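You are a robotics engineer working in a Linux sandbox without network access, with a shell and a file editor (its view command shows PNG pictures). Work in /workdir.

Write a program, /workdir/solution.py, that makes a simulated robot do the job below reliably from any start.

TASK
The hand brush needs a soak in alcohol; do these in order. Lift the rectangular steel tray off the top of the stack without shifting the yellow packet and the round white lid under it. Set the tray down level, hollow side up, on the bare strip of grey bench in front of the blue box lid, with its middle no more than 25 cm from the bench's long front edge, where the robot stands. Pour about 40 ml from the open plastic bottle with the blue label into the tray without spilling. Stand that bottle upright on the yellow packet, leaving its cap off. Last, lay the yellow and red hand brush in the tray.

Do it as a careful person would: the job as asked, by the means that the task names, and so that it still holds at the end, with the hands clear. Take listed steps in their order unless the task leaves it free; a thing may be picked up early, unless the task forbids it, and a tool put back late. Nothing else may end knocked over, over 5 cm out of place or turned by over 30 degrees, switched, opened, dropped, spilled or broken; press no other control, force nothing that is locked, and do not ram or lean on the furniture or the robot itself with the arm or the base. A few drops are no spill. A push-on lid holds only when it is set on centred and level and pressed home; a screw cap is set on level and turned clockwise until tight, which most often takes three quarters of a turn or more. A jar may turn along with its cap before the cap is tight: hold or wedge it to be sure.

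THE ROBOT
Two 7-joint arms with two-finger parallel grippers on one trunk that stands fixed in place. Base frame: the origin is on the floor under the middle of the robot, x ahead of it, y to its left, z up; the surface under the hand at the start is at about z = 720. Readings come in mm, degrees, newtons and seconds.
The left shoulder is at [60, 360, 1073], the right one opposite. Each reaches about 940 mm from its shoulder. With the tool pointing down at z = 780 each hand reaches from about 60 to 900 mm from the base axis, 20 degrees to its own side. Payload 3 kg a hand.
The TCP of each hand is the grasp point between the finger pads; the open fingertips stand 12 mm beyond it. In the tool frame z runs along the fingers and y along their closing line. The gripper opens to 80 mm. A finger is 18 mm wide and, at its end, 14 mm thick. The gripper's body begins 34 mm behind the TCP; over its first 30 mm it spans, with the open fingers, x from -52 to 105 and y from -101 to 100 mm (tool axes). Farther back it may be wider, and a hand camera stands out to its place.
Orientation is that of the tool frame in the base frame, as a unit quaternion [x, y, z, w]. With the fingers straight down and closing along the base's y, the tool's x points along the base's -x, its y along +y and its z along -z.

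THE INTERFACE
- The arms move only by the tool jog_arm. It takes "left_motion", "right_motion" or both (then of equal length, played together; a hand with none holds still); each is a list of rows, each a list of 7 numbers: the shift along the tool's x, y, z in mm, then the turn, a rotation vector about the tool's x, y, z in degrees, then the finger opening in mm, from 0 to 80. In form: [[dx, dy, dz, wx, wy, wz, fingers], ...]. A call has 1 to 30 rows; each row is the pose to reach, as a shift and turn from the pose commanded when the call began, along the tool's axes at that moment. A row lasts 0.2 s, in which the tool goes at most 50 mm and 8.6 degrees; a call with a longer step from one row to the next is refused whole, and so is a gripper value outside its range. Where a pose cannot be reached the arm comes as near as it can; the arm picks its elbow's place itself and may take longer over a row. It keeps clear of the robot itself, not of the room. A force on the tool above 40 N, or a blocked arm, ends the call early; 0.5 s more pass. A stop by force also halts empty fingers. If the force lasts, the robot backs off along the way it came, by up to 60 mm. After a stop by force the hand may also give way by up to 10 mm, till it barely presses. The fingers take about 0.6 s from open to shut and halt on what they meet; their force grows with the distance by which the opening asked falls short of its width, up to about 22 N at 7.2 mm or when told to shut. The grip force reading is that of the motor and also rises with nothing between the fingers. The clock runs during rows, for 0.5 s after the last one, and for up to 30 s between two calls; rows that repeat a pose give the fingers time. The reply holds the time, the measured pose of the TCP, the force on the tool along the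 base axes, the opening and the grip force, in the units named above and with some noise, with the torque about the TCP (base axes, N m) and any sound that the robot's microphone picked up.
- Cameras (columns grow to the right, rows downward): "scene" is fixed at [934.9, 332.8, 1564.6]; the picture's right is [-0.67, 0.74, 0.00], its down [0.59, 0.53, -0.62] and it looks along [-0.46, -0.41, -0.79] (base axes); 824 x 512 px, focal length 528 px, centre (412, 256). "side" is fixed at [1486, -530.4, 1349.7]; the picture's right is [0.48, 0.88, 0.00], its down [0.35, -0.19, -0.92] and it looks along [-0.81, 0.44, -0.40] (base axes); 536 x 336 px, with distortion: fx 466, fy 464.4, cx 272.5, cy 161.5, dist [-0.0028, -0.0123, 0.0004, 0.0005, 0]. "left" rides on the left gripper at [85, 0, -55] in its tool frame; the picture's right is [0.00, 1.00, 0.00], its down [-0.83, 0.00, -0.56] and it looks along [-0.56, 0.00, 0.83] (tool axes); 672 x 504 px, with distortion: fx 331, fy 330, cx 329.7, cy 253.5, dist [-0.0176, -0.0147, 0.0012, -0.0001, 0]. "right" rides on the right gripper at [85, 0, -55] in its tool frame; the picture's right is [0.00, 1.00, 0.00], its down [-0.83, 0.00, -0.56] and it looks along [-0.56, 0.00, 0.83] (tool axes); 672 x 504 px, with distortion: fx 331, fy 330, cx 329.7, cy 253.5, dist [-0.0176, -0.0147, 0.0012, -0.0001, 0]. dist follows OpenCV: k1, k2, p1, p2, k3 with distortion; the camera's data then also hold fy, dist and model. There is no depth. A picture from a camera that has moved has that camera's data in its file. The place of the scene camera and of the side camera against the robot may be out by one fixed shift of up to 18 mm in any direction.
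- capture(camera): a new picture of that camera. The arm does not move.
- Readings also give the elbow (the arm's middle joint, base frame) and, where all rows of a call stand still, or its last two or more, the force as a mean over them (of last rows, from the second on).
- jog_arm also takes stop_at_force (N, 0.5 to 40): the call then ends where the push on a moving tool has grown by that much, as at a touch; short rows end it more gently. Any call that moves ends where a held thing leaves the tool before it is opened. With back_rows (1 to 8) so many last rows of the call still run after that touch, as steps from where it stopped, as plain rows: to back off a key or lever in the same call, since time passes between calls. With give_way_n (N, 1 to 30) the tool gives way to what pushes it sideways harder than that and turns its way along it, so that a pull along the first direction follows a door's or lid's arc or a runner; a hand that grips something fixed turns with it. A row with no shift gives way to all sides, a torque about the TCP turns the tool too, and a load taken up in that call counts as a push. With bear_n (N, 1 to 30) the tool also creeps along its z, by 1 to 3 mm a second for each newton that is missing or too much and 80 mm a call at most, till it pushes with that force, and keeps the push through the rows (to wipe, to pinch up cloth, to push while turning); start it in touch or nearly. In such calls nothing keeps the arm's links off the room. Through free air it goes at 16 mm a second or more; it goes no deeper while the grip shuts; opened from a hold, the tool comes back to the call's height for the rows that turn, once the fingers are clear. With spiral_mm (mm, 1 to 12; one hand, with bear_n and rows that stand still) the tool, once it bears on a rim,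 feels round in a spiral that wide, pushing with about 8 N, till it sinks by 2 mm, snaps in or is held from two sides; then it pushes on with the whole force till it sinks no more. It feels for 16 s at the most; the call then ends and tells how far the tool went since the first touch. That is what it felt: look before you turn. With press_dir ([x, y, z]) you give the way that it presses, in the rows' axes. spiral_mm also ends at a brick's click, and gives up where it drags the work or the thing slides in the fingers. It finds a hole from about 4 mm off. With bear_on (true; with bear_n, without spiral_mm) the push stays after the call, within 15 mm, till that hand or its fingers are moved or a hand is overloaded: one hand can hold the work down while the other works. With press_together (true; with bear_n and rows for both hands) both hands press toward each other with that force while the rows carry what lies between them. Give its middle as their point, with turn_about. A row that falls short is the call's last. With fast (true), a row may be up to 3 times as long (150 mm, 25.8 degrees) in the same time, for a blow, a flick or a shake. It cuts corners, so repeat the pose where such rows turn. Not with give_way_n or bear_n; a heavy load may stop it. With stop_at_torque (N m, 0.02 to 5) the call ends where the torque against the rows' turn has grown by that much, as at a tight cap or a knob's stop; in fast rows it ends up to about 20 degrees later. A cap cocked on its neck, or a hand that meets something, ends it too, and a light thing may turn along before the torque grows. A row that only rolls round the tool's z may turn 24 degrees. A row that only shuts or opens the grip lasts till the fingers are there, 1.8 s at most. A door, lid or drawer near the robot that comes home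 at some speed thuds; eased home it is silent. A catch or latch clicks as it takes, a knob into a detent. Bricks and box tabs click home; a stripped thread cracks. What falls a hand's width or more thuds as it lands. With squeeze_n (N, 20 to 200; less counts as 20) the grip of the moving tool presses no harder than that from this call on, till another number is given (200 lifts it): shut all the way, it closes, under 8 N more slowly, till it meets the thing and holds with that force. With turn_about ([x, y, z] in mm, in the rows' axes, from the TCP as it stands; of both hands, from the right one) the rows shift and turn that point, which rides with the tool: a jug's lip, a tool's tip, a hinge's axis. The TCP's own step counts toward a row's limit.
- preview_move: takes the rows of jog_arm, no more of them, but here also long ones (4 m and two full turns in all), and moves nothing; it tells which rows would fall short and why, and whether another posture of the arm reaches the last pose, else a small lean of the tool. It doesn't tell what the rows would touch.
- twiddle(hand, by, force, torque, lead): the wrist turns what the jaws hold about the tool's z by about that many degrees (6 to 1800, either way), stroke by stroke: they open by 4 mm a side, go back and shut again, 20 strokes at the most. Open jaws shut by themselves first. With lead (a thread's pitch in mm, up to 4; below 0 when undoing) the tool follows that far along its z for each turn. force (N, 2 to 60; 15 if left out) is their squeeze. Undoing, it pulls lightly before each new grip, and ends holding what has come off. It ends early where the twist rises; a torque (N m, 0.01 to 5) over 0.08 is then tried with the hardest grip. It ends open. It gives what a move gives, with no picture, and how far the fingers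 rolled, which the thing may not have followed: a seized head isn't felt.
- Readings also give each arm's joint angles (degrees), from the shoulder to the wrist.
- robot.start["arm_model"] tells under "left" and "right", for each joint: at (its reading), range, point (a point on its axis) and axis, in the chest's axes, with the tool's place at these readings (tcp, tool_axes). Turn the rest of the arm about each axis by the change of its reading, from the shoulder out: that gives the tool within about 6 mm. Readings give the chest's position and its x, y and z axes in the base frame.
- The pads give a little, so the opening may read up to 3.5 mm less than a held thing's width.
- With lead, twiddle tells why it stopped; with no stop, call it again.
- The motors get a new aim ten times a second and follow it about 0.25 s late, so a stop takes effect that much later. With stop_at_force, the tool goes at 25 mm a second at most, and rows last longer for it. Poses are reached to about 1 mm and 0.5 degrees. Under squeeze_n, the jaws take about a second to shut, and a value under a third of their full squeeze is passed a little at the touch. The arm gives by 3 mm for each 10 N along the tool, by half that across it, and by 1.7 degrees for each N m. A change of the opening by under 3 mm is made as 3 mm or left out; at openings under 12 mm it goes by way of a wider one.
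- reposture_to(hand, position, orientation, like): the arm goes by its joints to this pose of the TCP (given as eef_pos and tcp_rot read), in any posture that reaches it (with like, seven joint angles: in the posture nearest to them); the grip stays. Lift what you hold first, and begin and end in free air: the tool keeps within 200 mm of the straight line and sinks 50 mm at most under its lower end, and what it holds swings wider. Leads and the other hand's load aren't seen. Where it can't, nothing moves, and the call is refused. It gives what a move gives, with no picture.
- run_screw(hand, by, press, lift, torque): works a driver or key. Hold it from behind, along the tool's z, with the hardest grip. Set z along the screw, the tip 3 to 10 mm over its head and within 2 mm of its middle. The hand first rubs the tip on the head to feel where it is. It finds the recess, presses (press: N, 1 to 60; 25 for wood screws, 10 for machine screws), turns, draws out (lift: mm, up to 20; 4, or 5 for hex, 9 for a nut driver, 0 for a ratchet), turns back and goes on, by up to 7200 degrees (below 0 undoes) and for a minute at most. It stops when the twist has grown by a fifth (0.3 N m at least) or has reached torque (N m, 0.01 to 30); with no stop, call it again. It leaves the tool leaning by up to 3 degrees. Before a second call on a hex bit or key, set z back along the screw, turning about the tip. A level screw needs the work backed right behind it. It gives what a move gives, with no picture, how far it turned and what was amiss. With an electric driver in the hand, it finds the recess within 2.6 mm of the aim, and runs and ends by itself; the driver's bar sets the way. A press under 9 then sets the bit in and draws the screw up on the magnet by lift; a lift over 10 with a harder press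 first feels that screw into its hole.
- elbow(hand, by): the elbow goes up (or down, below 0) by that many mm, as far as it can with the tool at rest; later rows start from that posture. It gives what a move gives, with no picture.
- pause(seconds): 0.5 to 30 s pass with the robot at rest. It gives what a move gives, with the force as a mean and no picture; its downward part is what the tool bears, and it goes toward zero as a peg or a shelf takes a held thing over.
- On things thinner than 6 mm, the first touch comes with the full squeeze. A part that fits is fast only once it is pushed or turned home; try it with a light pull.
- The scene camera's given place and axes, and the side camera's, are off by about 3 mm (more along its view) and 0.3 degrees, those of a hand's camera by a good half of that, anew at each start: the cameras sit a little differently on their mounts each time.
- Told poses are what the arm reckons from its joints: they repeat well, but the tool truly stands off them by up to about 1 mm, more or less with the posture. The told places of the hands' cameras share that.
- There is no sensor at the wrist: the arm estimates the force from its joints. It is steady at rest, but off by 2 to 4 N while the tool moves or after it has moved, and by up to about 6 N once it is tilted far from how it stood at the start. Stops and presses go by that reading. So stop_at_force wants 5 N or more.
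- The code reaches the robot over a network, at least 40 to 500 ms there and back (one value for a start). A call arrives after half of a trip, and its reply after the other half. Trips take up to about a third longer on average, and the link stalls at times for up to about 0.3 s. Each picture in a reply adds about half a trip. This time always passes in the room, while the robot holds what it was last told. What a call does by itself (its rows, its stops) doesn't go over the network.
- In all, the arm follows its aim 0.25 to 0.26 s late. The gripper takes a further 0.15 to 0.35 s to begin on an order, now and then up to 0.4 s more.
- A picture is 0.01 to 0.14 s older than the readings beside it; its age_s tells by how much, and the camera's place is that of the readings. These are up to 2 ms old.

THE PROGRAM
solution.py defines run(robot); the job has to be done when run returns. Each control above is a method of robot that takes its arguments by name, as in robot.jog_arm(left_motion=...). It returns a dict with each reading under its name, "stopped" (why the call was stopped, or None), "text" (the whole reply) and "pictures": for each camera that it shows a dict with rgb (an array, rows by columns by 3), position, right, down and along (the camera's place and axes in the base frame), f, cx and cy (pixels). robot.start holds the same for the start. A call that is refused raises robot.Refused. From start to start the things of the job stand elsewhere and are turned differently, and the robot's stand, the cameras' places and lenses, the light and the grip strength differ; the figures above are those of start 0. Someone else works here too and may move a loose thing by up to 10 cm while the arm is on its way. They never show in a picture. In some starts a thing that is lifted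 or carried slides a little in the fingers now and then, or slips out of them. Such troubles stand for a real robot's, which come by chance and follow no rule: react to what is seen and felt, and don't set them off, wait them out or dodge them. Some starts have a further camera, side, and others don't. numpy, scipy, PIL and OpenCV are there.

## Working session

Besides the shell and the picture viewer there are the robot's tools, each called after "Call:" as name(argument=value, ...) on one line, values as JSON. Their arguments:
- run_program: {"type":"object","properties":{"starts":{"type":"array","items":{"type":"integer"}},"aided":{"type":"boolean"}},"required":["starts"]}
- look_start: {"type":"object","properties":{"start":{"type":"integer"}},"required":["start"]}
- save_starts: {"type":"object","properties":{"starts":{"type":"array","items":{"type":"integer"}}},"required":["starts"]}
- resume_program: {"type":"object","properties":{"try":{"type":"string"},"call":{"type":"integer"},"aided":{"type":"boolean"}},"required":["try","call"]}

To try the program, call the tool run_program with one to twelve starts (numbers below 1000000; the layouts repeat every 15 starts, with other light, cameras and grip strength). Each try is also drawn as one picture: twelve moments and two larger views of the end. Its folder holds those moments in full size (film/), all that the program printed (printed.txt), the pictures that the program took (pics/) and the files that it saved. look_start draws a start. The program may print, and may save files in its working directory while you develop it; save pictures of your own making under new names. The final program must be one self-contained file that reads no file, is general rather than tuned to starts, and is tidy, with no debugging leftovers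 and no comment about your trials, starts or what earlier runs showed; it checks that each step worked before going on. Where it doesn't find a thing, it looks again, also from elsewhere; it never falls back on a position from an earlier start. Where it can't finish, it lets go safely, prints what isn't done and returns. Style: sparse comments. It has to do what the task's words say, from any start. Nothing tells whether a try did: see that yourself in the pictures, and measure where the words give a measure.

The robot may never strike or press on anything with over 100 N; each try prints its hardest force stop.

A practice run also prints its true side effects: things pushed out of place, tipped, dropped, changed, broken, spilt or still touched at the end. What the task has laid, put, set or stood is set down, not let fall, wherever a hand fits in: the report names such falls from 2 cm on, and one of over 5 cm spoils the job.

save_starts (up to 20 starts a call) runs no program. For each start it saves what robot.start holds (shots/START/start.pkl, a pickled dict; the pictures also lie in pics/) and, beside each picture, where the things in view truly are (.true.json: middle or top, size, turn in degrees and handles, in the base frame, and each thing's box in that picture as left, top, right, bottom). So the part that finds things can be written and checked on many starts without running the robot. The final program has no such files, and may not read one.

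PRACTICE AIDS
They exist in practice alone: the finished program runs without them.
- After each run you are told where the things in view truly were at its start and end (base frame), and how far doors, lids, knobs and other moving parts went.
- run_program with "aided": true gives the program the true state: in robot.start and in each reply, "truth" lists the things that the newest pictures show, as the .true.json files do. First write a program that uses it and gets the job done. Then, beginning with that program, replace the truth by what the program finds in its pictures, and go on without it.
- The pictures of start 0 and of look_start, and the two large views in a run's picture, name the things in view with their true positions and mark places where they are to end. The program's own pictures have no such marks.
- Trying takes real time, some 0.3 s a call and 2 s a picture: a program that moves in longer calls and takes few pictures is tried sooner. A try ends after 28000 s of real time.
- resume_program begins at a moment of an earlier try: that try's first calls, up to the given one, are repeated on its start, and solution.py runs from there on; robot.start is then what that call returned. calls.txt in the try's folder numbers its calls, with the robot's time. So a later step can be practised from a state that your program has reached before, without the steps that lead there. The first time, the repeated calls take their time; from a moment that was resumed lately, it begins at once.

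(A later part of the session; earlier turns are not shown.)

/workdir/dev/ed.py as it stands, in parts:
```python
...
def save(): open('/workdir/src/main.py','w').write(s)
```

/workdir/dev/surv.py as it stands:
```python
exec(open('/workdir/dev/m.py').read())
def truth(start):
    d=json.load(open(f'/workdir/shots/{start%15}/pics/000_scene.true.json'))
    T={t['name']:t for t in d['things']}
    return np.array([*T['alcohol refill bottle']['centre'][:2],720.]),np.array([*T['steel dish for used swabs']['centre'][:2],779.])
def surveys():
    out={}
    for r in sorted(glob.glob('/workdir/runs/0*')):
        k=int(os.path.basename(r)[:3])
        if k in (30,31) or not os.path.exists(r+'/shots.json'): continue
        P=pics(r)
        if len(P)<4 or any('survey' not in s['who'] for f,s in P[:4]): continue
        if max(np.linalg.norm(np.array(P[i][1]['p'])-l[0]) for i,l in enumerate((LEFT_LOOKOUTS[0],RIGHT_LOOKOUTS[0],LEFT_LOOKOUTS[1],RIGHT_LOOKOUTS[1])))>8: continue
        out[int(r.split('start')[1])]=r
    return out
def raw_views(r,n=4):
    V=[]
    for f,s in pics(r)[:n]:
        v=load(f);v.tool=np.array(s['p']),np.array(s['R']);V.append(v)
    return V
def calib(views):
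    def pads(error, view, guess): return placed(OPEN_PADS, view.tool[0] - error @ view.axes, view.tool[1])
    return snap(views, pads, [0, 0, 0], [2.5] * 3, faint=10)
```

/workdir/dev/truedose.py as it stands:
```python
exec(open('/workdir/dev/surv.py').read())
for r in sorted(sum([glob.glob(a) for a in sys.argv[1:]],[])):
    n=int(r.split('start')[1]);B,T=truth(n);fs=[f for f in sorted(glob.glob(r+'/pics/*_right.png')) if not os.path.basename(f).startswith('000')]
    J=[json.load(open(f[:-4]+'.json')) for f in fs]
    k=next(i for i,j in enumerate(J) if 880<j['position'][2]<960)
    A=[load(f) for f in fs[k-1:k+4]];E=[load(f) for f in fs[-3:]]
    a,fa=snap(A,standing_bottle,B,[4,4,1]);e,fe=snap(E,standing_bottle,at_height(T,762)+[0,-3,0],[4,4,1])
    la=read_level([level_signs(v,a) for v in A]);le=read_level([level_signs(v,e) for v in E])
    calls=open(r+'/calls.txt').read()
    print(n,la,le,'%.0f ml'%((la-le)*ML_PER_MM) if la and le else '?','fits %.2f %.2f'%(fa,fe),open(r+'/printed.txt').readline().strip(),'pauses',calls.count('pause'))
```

```bash
cd /workdir; python3 dev/truedose.py 'runs/074_*'; for s in 90219 90220 90224 90227; do echo $s; awk '{printf "%s", substr($4,1,1)} END {print ""}' runs/074_start$s/calls.txt; ls runs/074_start$s/pics/*.png | sed 's/.*\///; s/.png//; s/_left/L/; s/_right/R/' | tr '\n' ' '; echo; done; ls runs/074_start90220/film
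```

```text
90219 68.75 51.75 35 ml fits 0.36 0.32 Poured about 36 ml. pauses 3
90220 69.25 51.0 38 ml fits 0.40 0.47 Poured about 37 ml. pauses 3
90221 78.25 56.5 45 ml fits 0.44 0.45 Poured about 42 ml. pauses 3
90222 67.0 46.5 42 ml fits 0.37 0.38 Poured about 42 ml. pauses 3
90223 62.5 45.5 35 ml fits 0.35 0.39 Poured about 36 ml. pauses 3
90224 68.25 46.5 45 ml fits 0.30 0.31 Poured about 43 ml. pauses 3
90225 63.0 44.75 38 ml fits 0.41 0.40 Poured about 37 ml. pauses 3
90226 73.0 55.0 37 ml fits 0.38 0.42 Poured about 37 ml. pauses 3
90227 63.0 44.0 39 ml fits 0.30 0.31 Poured about 43 ml. pauses 5
90228 74.0 55.75 38 ml fits 0.40 0.49 Poured about 37 ml. pauses 3
90229 60.25 41.25 39 ml fits 0.31 0.36 Poured about 38 ml. pauses 3
90230 58.75 38.5 42 ml fits 0.43 0.44 Poured about 41 ml. pauses 3
90219
rrccrrccjccjjcjjjjjjjjjjjcjjcjcjcjcjcjccjjccjcjpcccjccjcjcjcjcpcjcjpccjccjcjjjcjcjcjcrcrcjcjcjjjjjjjjjjcj
000L 000R 000_scene 000_side 003L 005R 009L 010R 013L 014R 018L 033L 037R 039R 042R 044R 046R 049R 050R 053R 054L 057R 060R 061R 062L 065R 066L 069R 071R 074R 076R 079R 082R 085R 086R 089L 090R 092R 097R 099R 101R 104L 106L 109L 111L 113L 127L 
90220
rrccrrccjccjjcjjjjjjjjccjjcjjjjccjjcjjjjjjjjccjjcjjjjjjjjjjcjjcjcjcjcjcjccjjccjcjpcccjccjcjcjcjcpcjcjpccjccjcjjjcjcjcjcrcrcjcjcjjjjjjjjjjcj
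000L 000R 000_scene 000_side 003L 004R 008L 009R 012L 013R 016L 028L 029R 032L 038L 039R 043L 055L 056R 059L 074L 077R 080R 082R 084R 087R 089R 090R 094R 095L 098R 101R 102R 103L 106R 107L 109R 112R 114R 116R 119R 121R 125R 126R 128L 129R 131R 136R 138R 141R 143L 145L 148L 150L 152L 165L 
90224
rrccrrccjccjjcjjjjjjjjccjjcjjjjjjjjjjjcjjcjcjcjcjcjccjjccjcjpcccjccjcjcjcjcjpcjcjpccjccjcjjjcjcjcjcrcrcjcjcjjjjjjjjjjjcj
000L 000R 000_scene 000_side 003L 004R 008L 009R 012L 013R 016L 028L 029R 032L 048L 052R 054R 057R 059R 061R 064R 065R 068R 069L 072R 075R 076R 077L 080R 081L 084R 086R 089R 091R 095R 098R 101R 102R 105L 106R 108R 113R 115R 117R 120L 122L 124L 127L 129L 143L 
90227
rrccrrccjccjjcjjjjjjjjjjjcjjcjcjcjcjcjccjjccjcjpcccjccjcjcjcjcpcjcjpccjccjcjjjcjcjcjcrcrcjcjcjjjpjjjrcjcjcjjjjpjjjrcjcjcjjjjjjjjjjcj
000L 000R 000_scene 000_side 003L 004R 008L 009R 012L 013R 016L 032L 035R 038R 040R 042R 045R 047R 048R 052R 053L 056R 059R 060R 061L 064R 065L 067R 070R 072R 074R 077R 080R 083R 084R 087L 088R 090R 095R 097R 099R 102L 104L 107L 109L 111L 122L 125L 127L 139L 141L 143L 156L 
00_0s.png
01_19s.png
02_31s.png
03_48s.png
04_67s.png
05_78s.png
06_95s.png
07_107s.png
08_132s.png
09_156s.png
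10_174s.png
11_195s.png
```

View /workdir/runs/074_start90220/film.png

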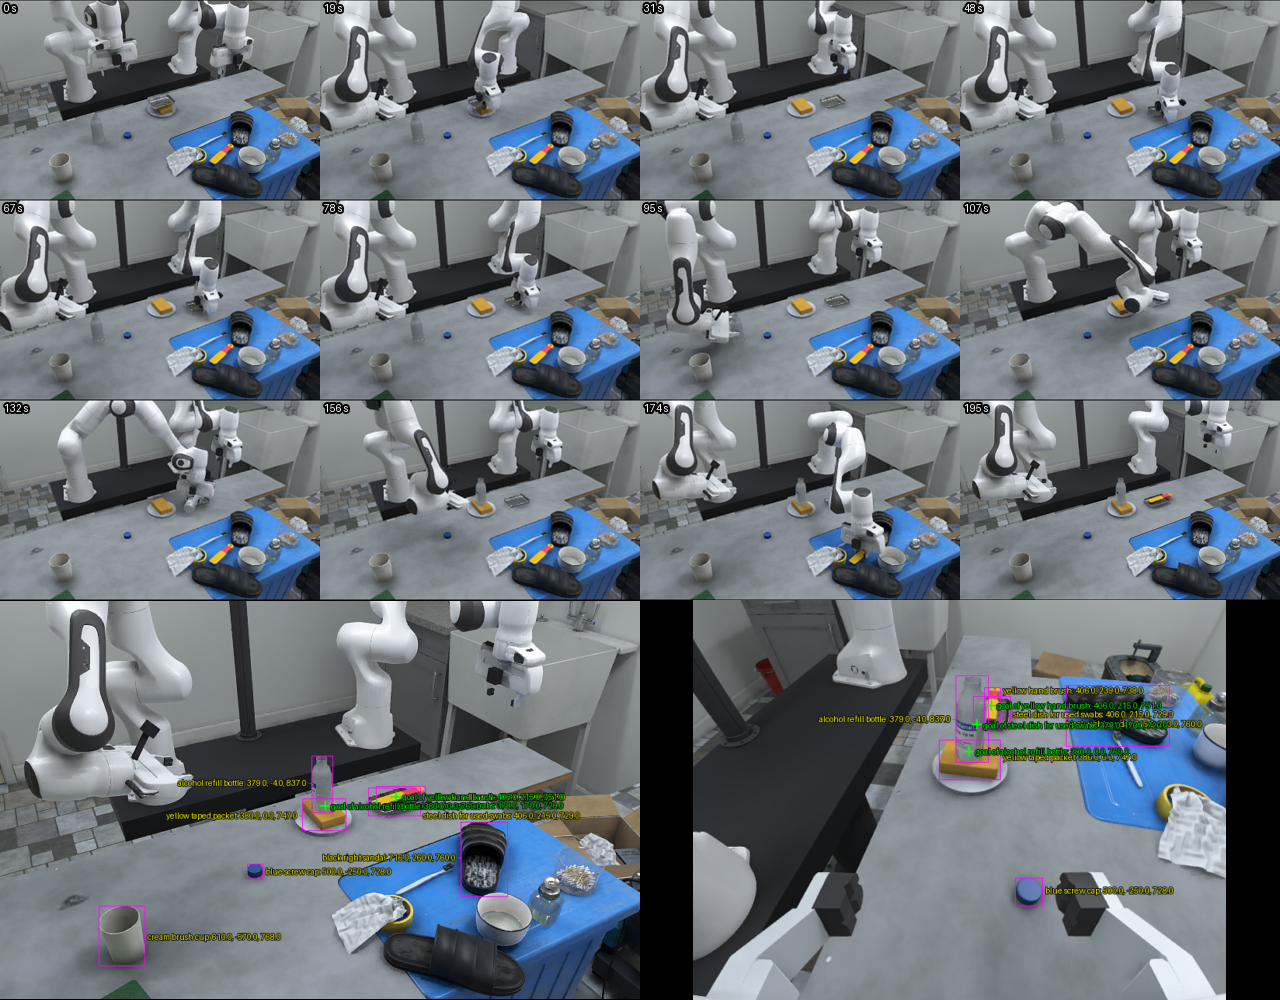

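```bash
cd /workdir; python3 - <<'E'
from PIL import Image, ImageDraw
L=[('90220',n) for n in (16,28,32,38,43,55,59,74)]+[('90224',n) for n in (16,28,32,48)]+[('90227',n) for n in (107,111,122,125,127,139,143,156)]
W=Image.new('RGB',(4*360,5*270))
for i,(s,n) in enumerate(L):
    im=Image.open(f'runs/074_start{s}/pics/{n:03d}_left.png').convert('RGB').resize((360,270))
    ImageDraw.Draw(im).text((4,4),f'{s} {n}',fill=(0,255,0))
    W.paste(im,(i%4*360,i//4*270))
W.save('v/a.png')
E
grep -n "def carry_tray" -A 75 src/main.py
```

```text
718:    def carry_tray(self):
719-        arm = self.left
720-        (p, R), (goal, goal_R) = self.tray_grasp()
721-        arm.opening = 26
722-        arm.go(at_height(p, arm.p[2]), R)
723-        arm.move(p - 45 * R[:, 2], R)
724-        angles = Rot.from_matrix(self.tray_axes).as_euler('ZYX', degrees=True)
725-        seen, fit = snap([arm.look()], posed_rim, [*self.tray, *angles], [2, 2, 2, 1, 1, 1], faint=10)
726-        if fit < 0.35 or apart(seen, self.tray) > 5:
727-            return False
728-        arm.move(p, R, step=10)
729-        if not arm.grasp(0.9, 6):
730-            return False
731-        z = PACKET_TOP + RIM_HEIGHT + 30
732-        held = arm.R.T @ (self.tray - arm.p)
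733-        try:
734-            arm.move(at_height(p, z), R, step=6)
735-            arm.move(at_height(goal, z), goal_R, step=20, turn=4)
736-            arm.move(goal + 16 * UP, goal_R, step=10)
737-            arm.lower(goal, goal_R)
738-            return True
739-        except Dropped:
740-            return False
741-        finally:
742-            self.tray = arm.p + arm.R @ held
743-
744-    def place_tray(self):
745-        set_down = False
746-        for _ in range(10):
747-            view = self.locate_tray()
748-            level = abs(self.tray[2] - self.goal[2]) < 7 and tilt_of(self.tray_axes) < 5
749-            if set_down and level and apart(self.tray, self.goal) < 30:
750-                packet = find_packet(view, self.stack)
751-                self.stack = self.stack if packet is None else packet
752-                self.watch_from([0, 0, 0])
753-                return
754-            if self.tray[2] > PACKET_TOP + 10 and tilt_of(self.tray_axes) < 5 and apart(self.tray, self.stack) > 40:
755-                self.stack = self.tray
756-            if snap([self.right.look()], standing_bottle, self.foot, [3, 3, 1])[1] < 0.2:
757-                self.locate_bottle()
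758-                self.right.travel(*RIGHT_LOOKOUTS[0])
759-            set_down = self.carry_tray()
760-            self.left.set_fingers(24)
761-            self.left.withdraw(900)
762-        raise Failed('the tray did not come to lie level at its place')
763-
764-    def tray_astray(self):
765-        return apart(self.tray, self.goal) > 60
766-
767-    def approach_bottle(self, heading):
768-        """Closes in on the bottle, looking on the way; tells whether it ended between the fingers."""
769-        arm, R, views, way = self.right, sideways(heading, 15), [], []
770-        for back, z, step in ((153, 218, 35), (153, 118, 35), (113, 113, 20), (63, 93, 20), (3, 88, 10)):
771-            way.append((self.ground(self.foot) + z * UP - back * flat(heading), R))
772-            arm.move(*way[-1], step=step)
773-            views.append(arm.look())
774-            seen, fit = snap(views[-1:], standing_bottle, self.foot, [3, 3, 1])
775-            if fit < 0.21 or apart(seen, self.foot) > 12:
776-                break
777-            if len(views) > 1:
778-                self.foot = snap(views, standing_bottle, self.foot, [3, 3, 1])[0]
779-        else:
780-            if arm.grasp(47, 58):
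781-                self.signs = [np.mean([level_signs(view, self.foot) for view in views], 0)]
782-                return True
783-        arm.follow(way[::-1], step=20)
784-        return False
785-
786-    def bottle_heading(self):
787-        depth = (self.foot - self.edge) @ self.across
788-        return bearing(self.across) + np.interp(depth, [10, 160, 240, 330], [112, 90, 72, 45])
789-
790-    def take_bottle(self):
791-        for _ in range(5):
792-            heading = self.bottle_heading()
793-            if self.approach_bottle(heading):
```

View /workdir/v/a.png

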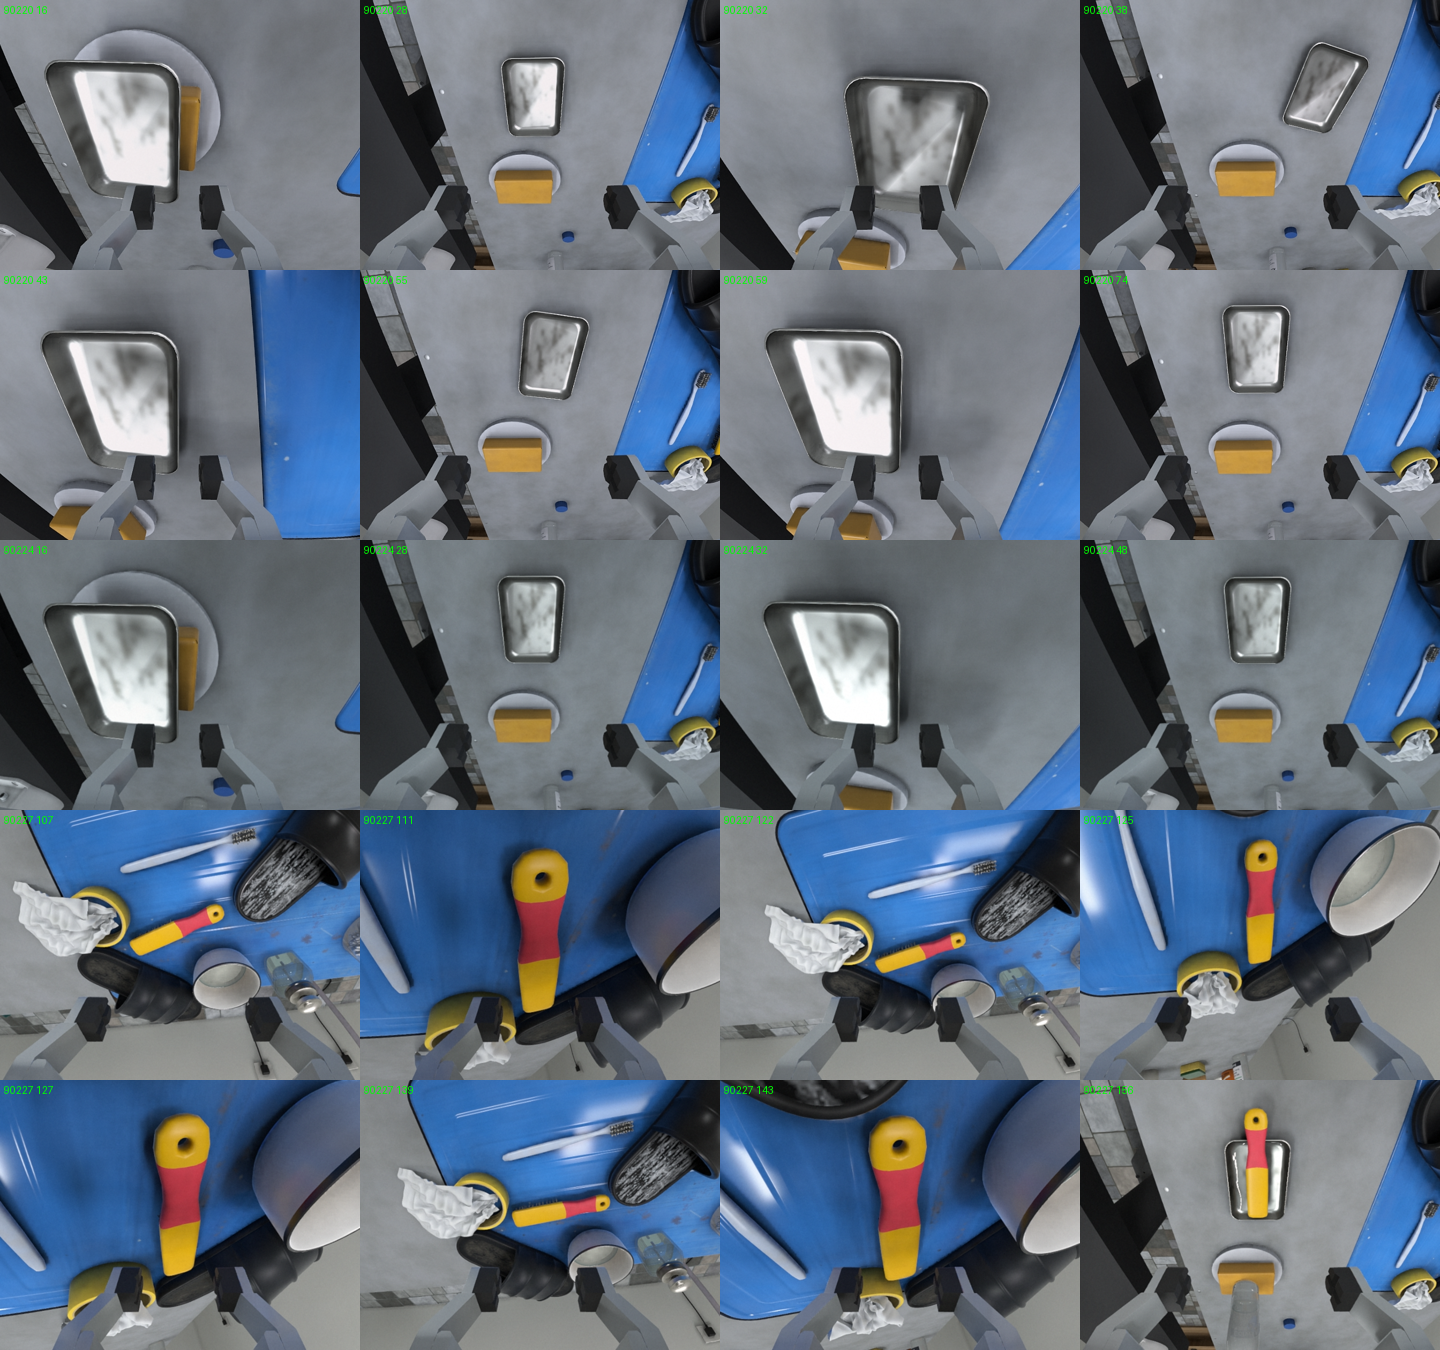

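```bash
cd /workdir; for f in $(grep -l "carry_tray False" runs/0[3-6]*/dbg.txt); do echo "== $f"; grep -B3 -A8 "carry_tray False" $f | grep -E "carry_tray|find_tray|set_fingers" | cut -c1-170; done | head -150; sed -n 12,32p runs/074_start90224/calls.txt; sed -n 12,32p runs/074_start90223/calls.txt
```

```text
== runs/036_start107/dbg.txt
25 l set_fingers [472, 49, 783] q=[26, 28, 10, 129, 0, 29, -55] w=2.5 
27 l carry_tray [474, 50, 808] q=[26, 24, 10, 130, 0, 32, -55] w=2.2 
30 l carry_tray [499, 265, 809] q=[7, 17, 5, 142, 0, 29, -79] w=0.0 stopped in row 11 (left hand): the held thing left the tool; the commanded pose is now the
  > carry_tray False
32 l set_fingers [499, 265, 809] q=[7, 17, 5, 142, 0, 29, -79] w=24.1 
  > find_tray ([449.67, 255.81, 735.13], R[-90.3, -1.0, 1.3])
== runs/049_start112/dbg.txt
25 l carry_tray [380, -63, 809] q=[41, 26, 12, 126, -19, 35, 68] w=2.2 
27 l carry_tray [404, 151, 809] q=[25, 12, 5, 152, -21, 22, 50] w=2.2 
29 l carry_tray [404, 151, 754] q=[29, 22, 0, 149, -28, 15, 56] w=0.0 
  > carry_tray False
31 l set_fingers [404, 152, 754] q=[29, 22, 0, 149, -28, 15, 56] w=23.9 
  > find_tray ([403.05, 220.25, 736.62], R[-89.7, -0.1, 0.8])
12 17.9 s jog_arm
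13 19.4 s jog_arm
14 19.7 s capture
15 21.6 s jog_arm
16 23.3 s jog_arm
17 25.0 s jog_arm
18 28.1 s jog_arm
19 29.9 s jog_arm
20 31.4 s jog_arm
21 32.6 s jog_arm
22 34.0 s jog_arm
23 34.2 s capture
24 35.2 s capture
25 37.1 s jog_arm
26 38.9 s jog_arm
27 39.1 s capture
28 41.0 s jog_arm
29 42.7 s jog_arm
30 45.9 s jog_arm
31 46.8 s jog_arm
32 48.7 s jog_arm
12 17.8 s jog_arm
13 19.3 s jog_arm
14 19.6 s capture
15 21.5 s jog_arm
16 23.4 s jog_arm
17 25.2 s jog_arm
18 28.4 s jog_arm
19 30.3 s jog_arm
20 33.4 s jog_arm
21 35.2 s jog_arm
22 36.8 s jog_arm
23 38.3 s jog_arm
24 40.2 s jog_arm
25 40.5 s capture
26 43.1 s jog_arm
27 44.9 s jog_arm
28 45.3 s capture
29 46.9 s jog_arm
30 47.2 s capture
31 48.9 s jog_arm
32 49.2 s capture
```

```bash
cd /workdir; cmp solution.py src/main.py && cmp solution.py runs/074_start90230/solution.py && echo "same as tried"; grep -nE "open\(|pickle|json|truth|imwrite|\.save|os\.|sys\." solution.py; echo ---; grep -nE "^import|^from|print\(" solution.py; echo ---; grep -nE "#" solution.py; echo ---; sed -n 1,12p solution.py; python3 -m pyflakes solution.py
```

```text
same as tried
---
2:import math
4:import cv2
5:import numpy as np
6:from scipy.ndimage import gaussian_filter1d, median_filter
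7:from scipy.spatial.transform import Rotation as Rot
940:        print(f'Poured about {(self.first_level - level) * ML_PER_MM:.0f} ml.')
1161:            print(f'Stopped: {reason}. Not done: {"; ".join(name for name, _ in steps[k:])}.')
1165:                print(f'Could not set everything down: {trouble}.')
1167:    print('All steps are done.')
---
16:# The bottle's outer radius over its height.
36:# ---------------------------------------------------------------- geometry
103:# ---------------------------------------------------------------- pictures
124:        # In units of the picture's grain.
156:# ---------------------------------------------------------------- outlines
157:# Rows of point, tangent and the brighter side (1 right, -1 left, 0 either).
215:# ---------------------------------------------------------------- fitting
294:# ---------------------------------------------------------------- finding things
313:        # Two views have to show it; they may disagree by a few millimetres, so each is fitted alone.
354:# ---------------------------------------------------------------- the liquid
375:    # The neck has glints of its own.
400:    # The flow dies away while the liquid still stands a little above the lip, more so at steep tilts.
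404:# ---------------------------------------------------------------- the arms
593:                # The angle shows best while the bottle is upright.
612:# ---------------------------------------------------------------- the job
893:        # The joints stick a little, and a tenth of a degree is worth a millilitre.
931:            # A reflection can pass for a low level, so the tilt has to bear the reading out.
1000:        # Where the tray's wall runs between the fingers, their tips stay above it.
1055:            # It lay on its side; let go leaning, with the handle on the rim, it rolls onto its bristles.
1062:            # It lay on its back, so the handle has to slope up over the rim.
1064:        # The brush may settle flat against the leaning pads, so half of the lean is taken back.
1071:        # The hand swings upright under its wrist as it rises.
---
"""Takes the tray off the stack, pours alcohol into it, stands the bottle on the packet and lays the brush in."""
import math

import cv2
import numpy as np
from scipy.ndimage import gaussian_filter1d, median_filter
from scipy.spatial.transform import Rotation as Rot

UP = np.array([0, 0, 1.0])
BENCH = 720.0
PACKET_TOP = BENCH + 42
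RIM_HEIGHT = 17
python3.13: No module named pyflakes
```

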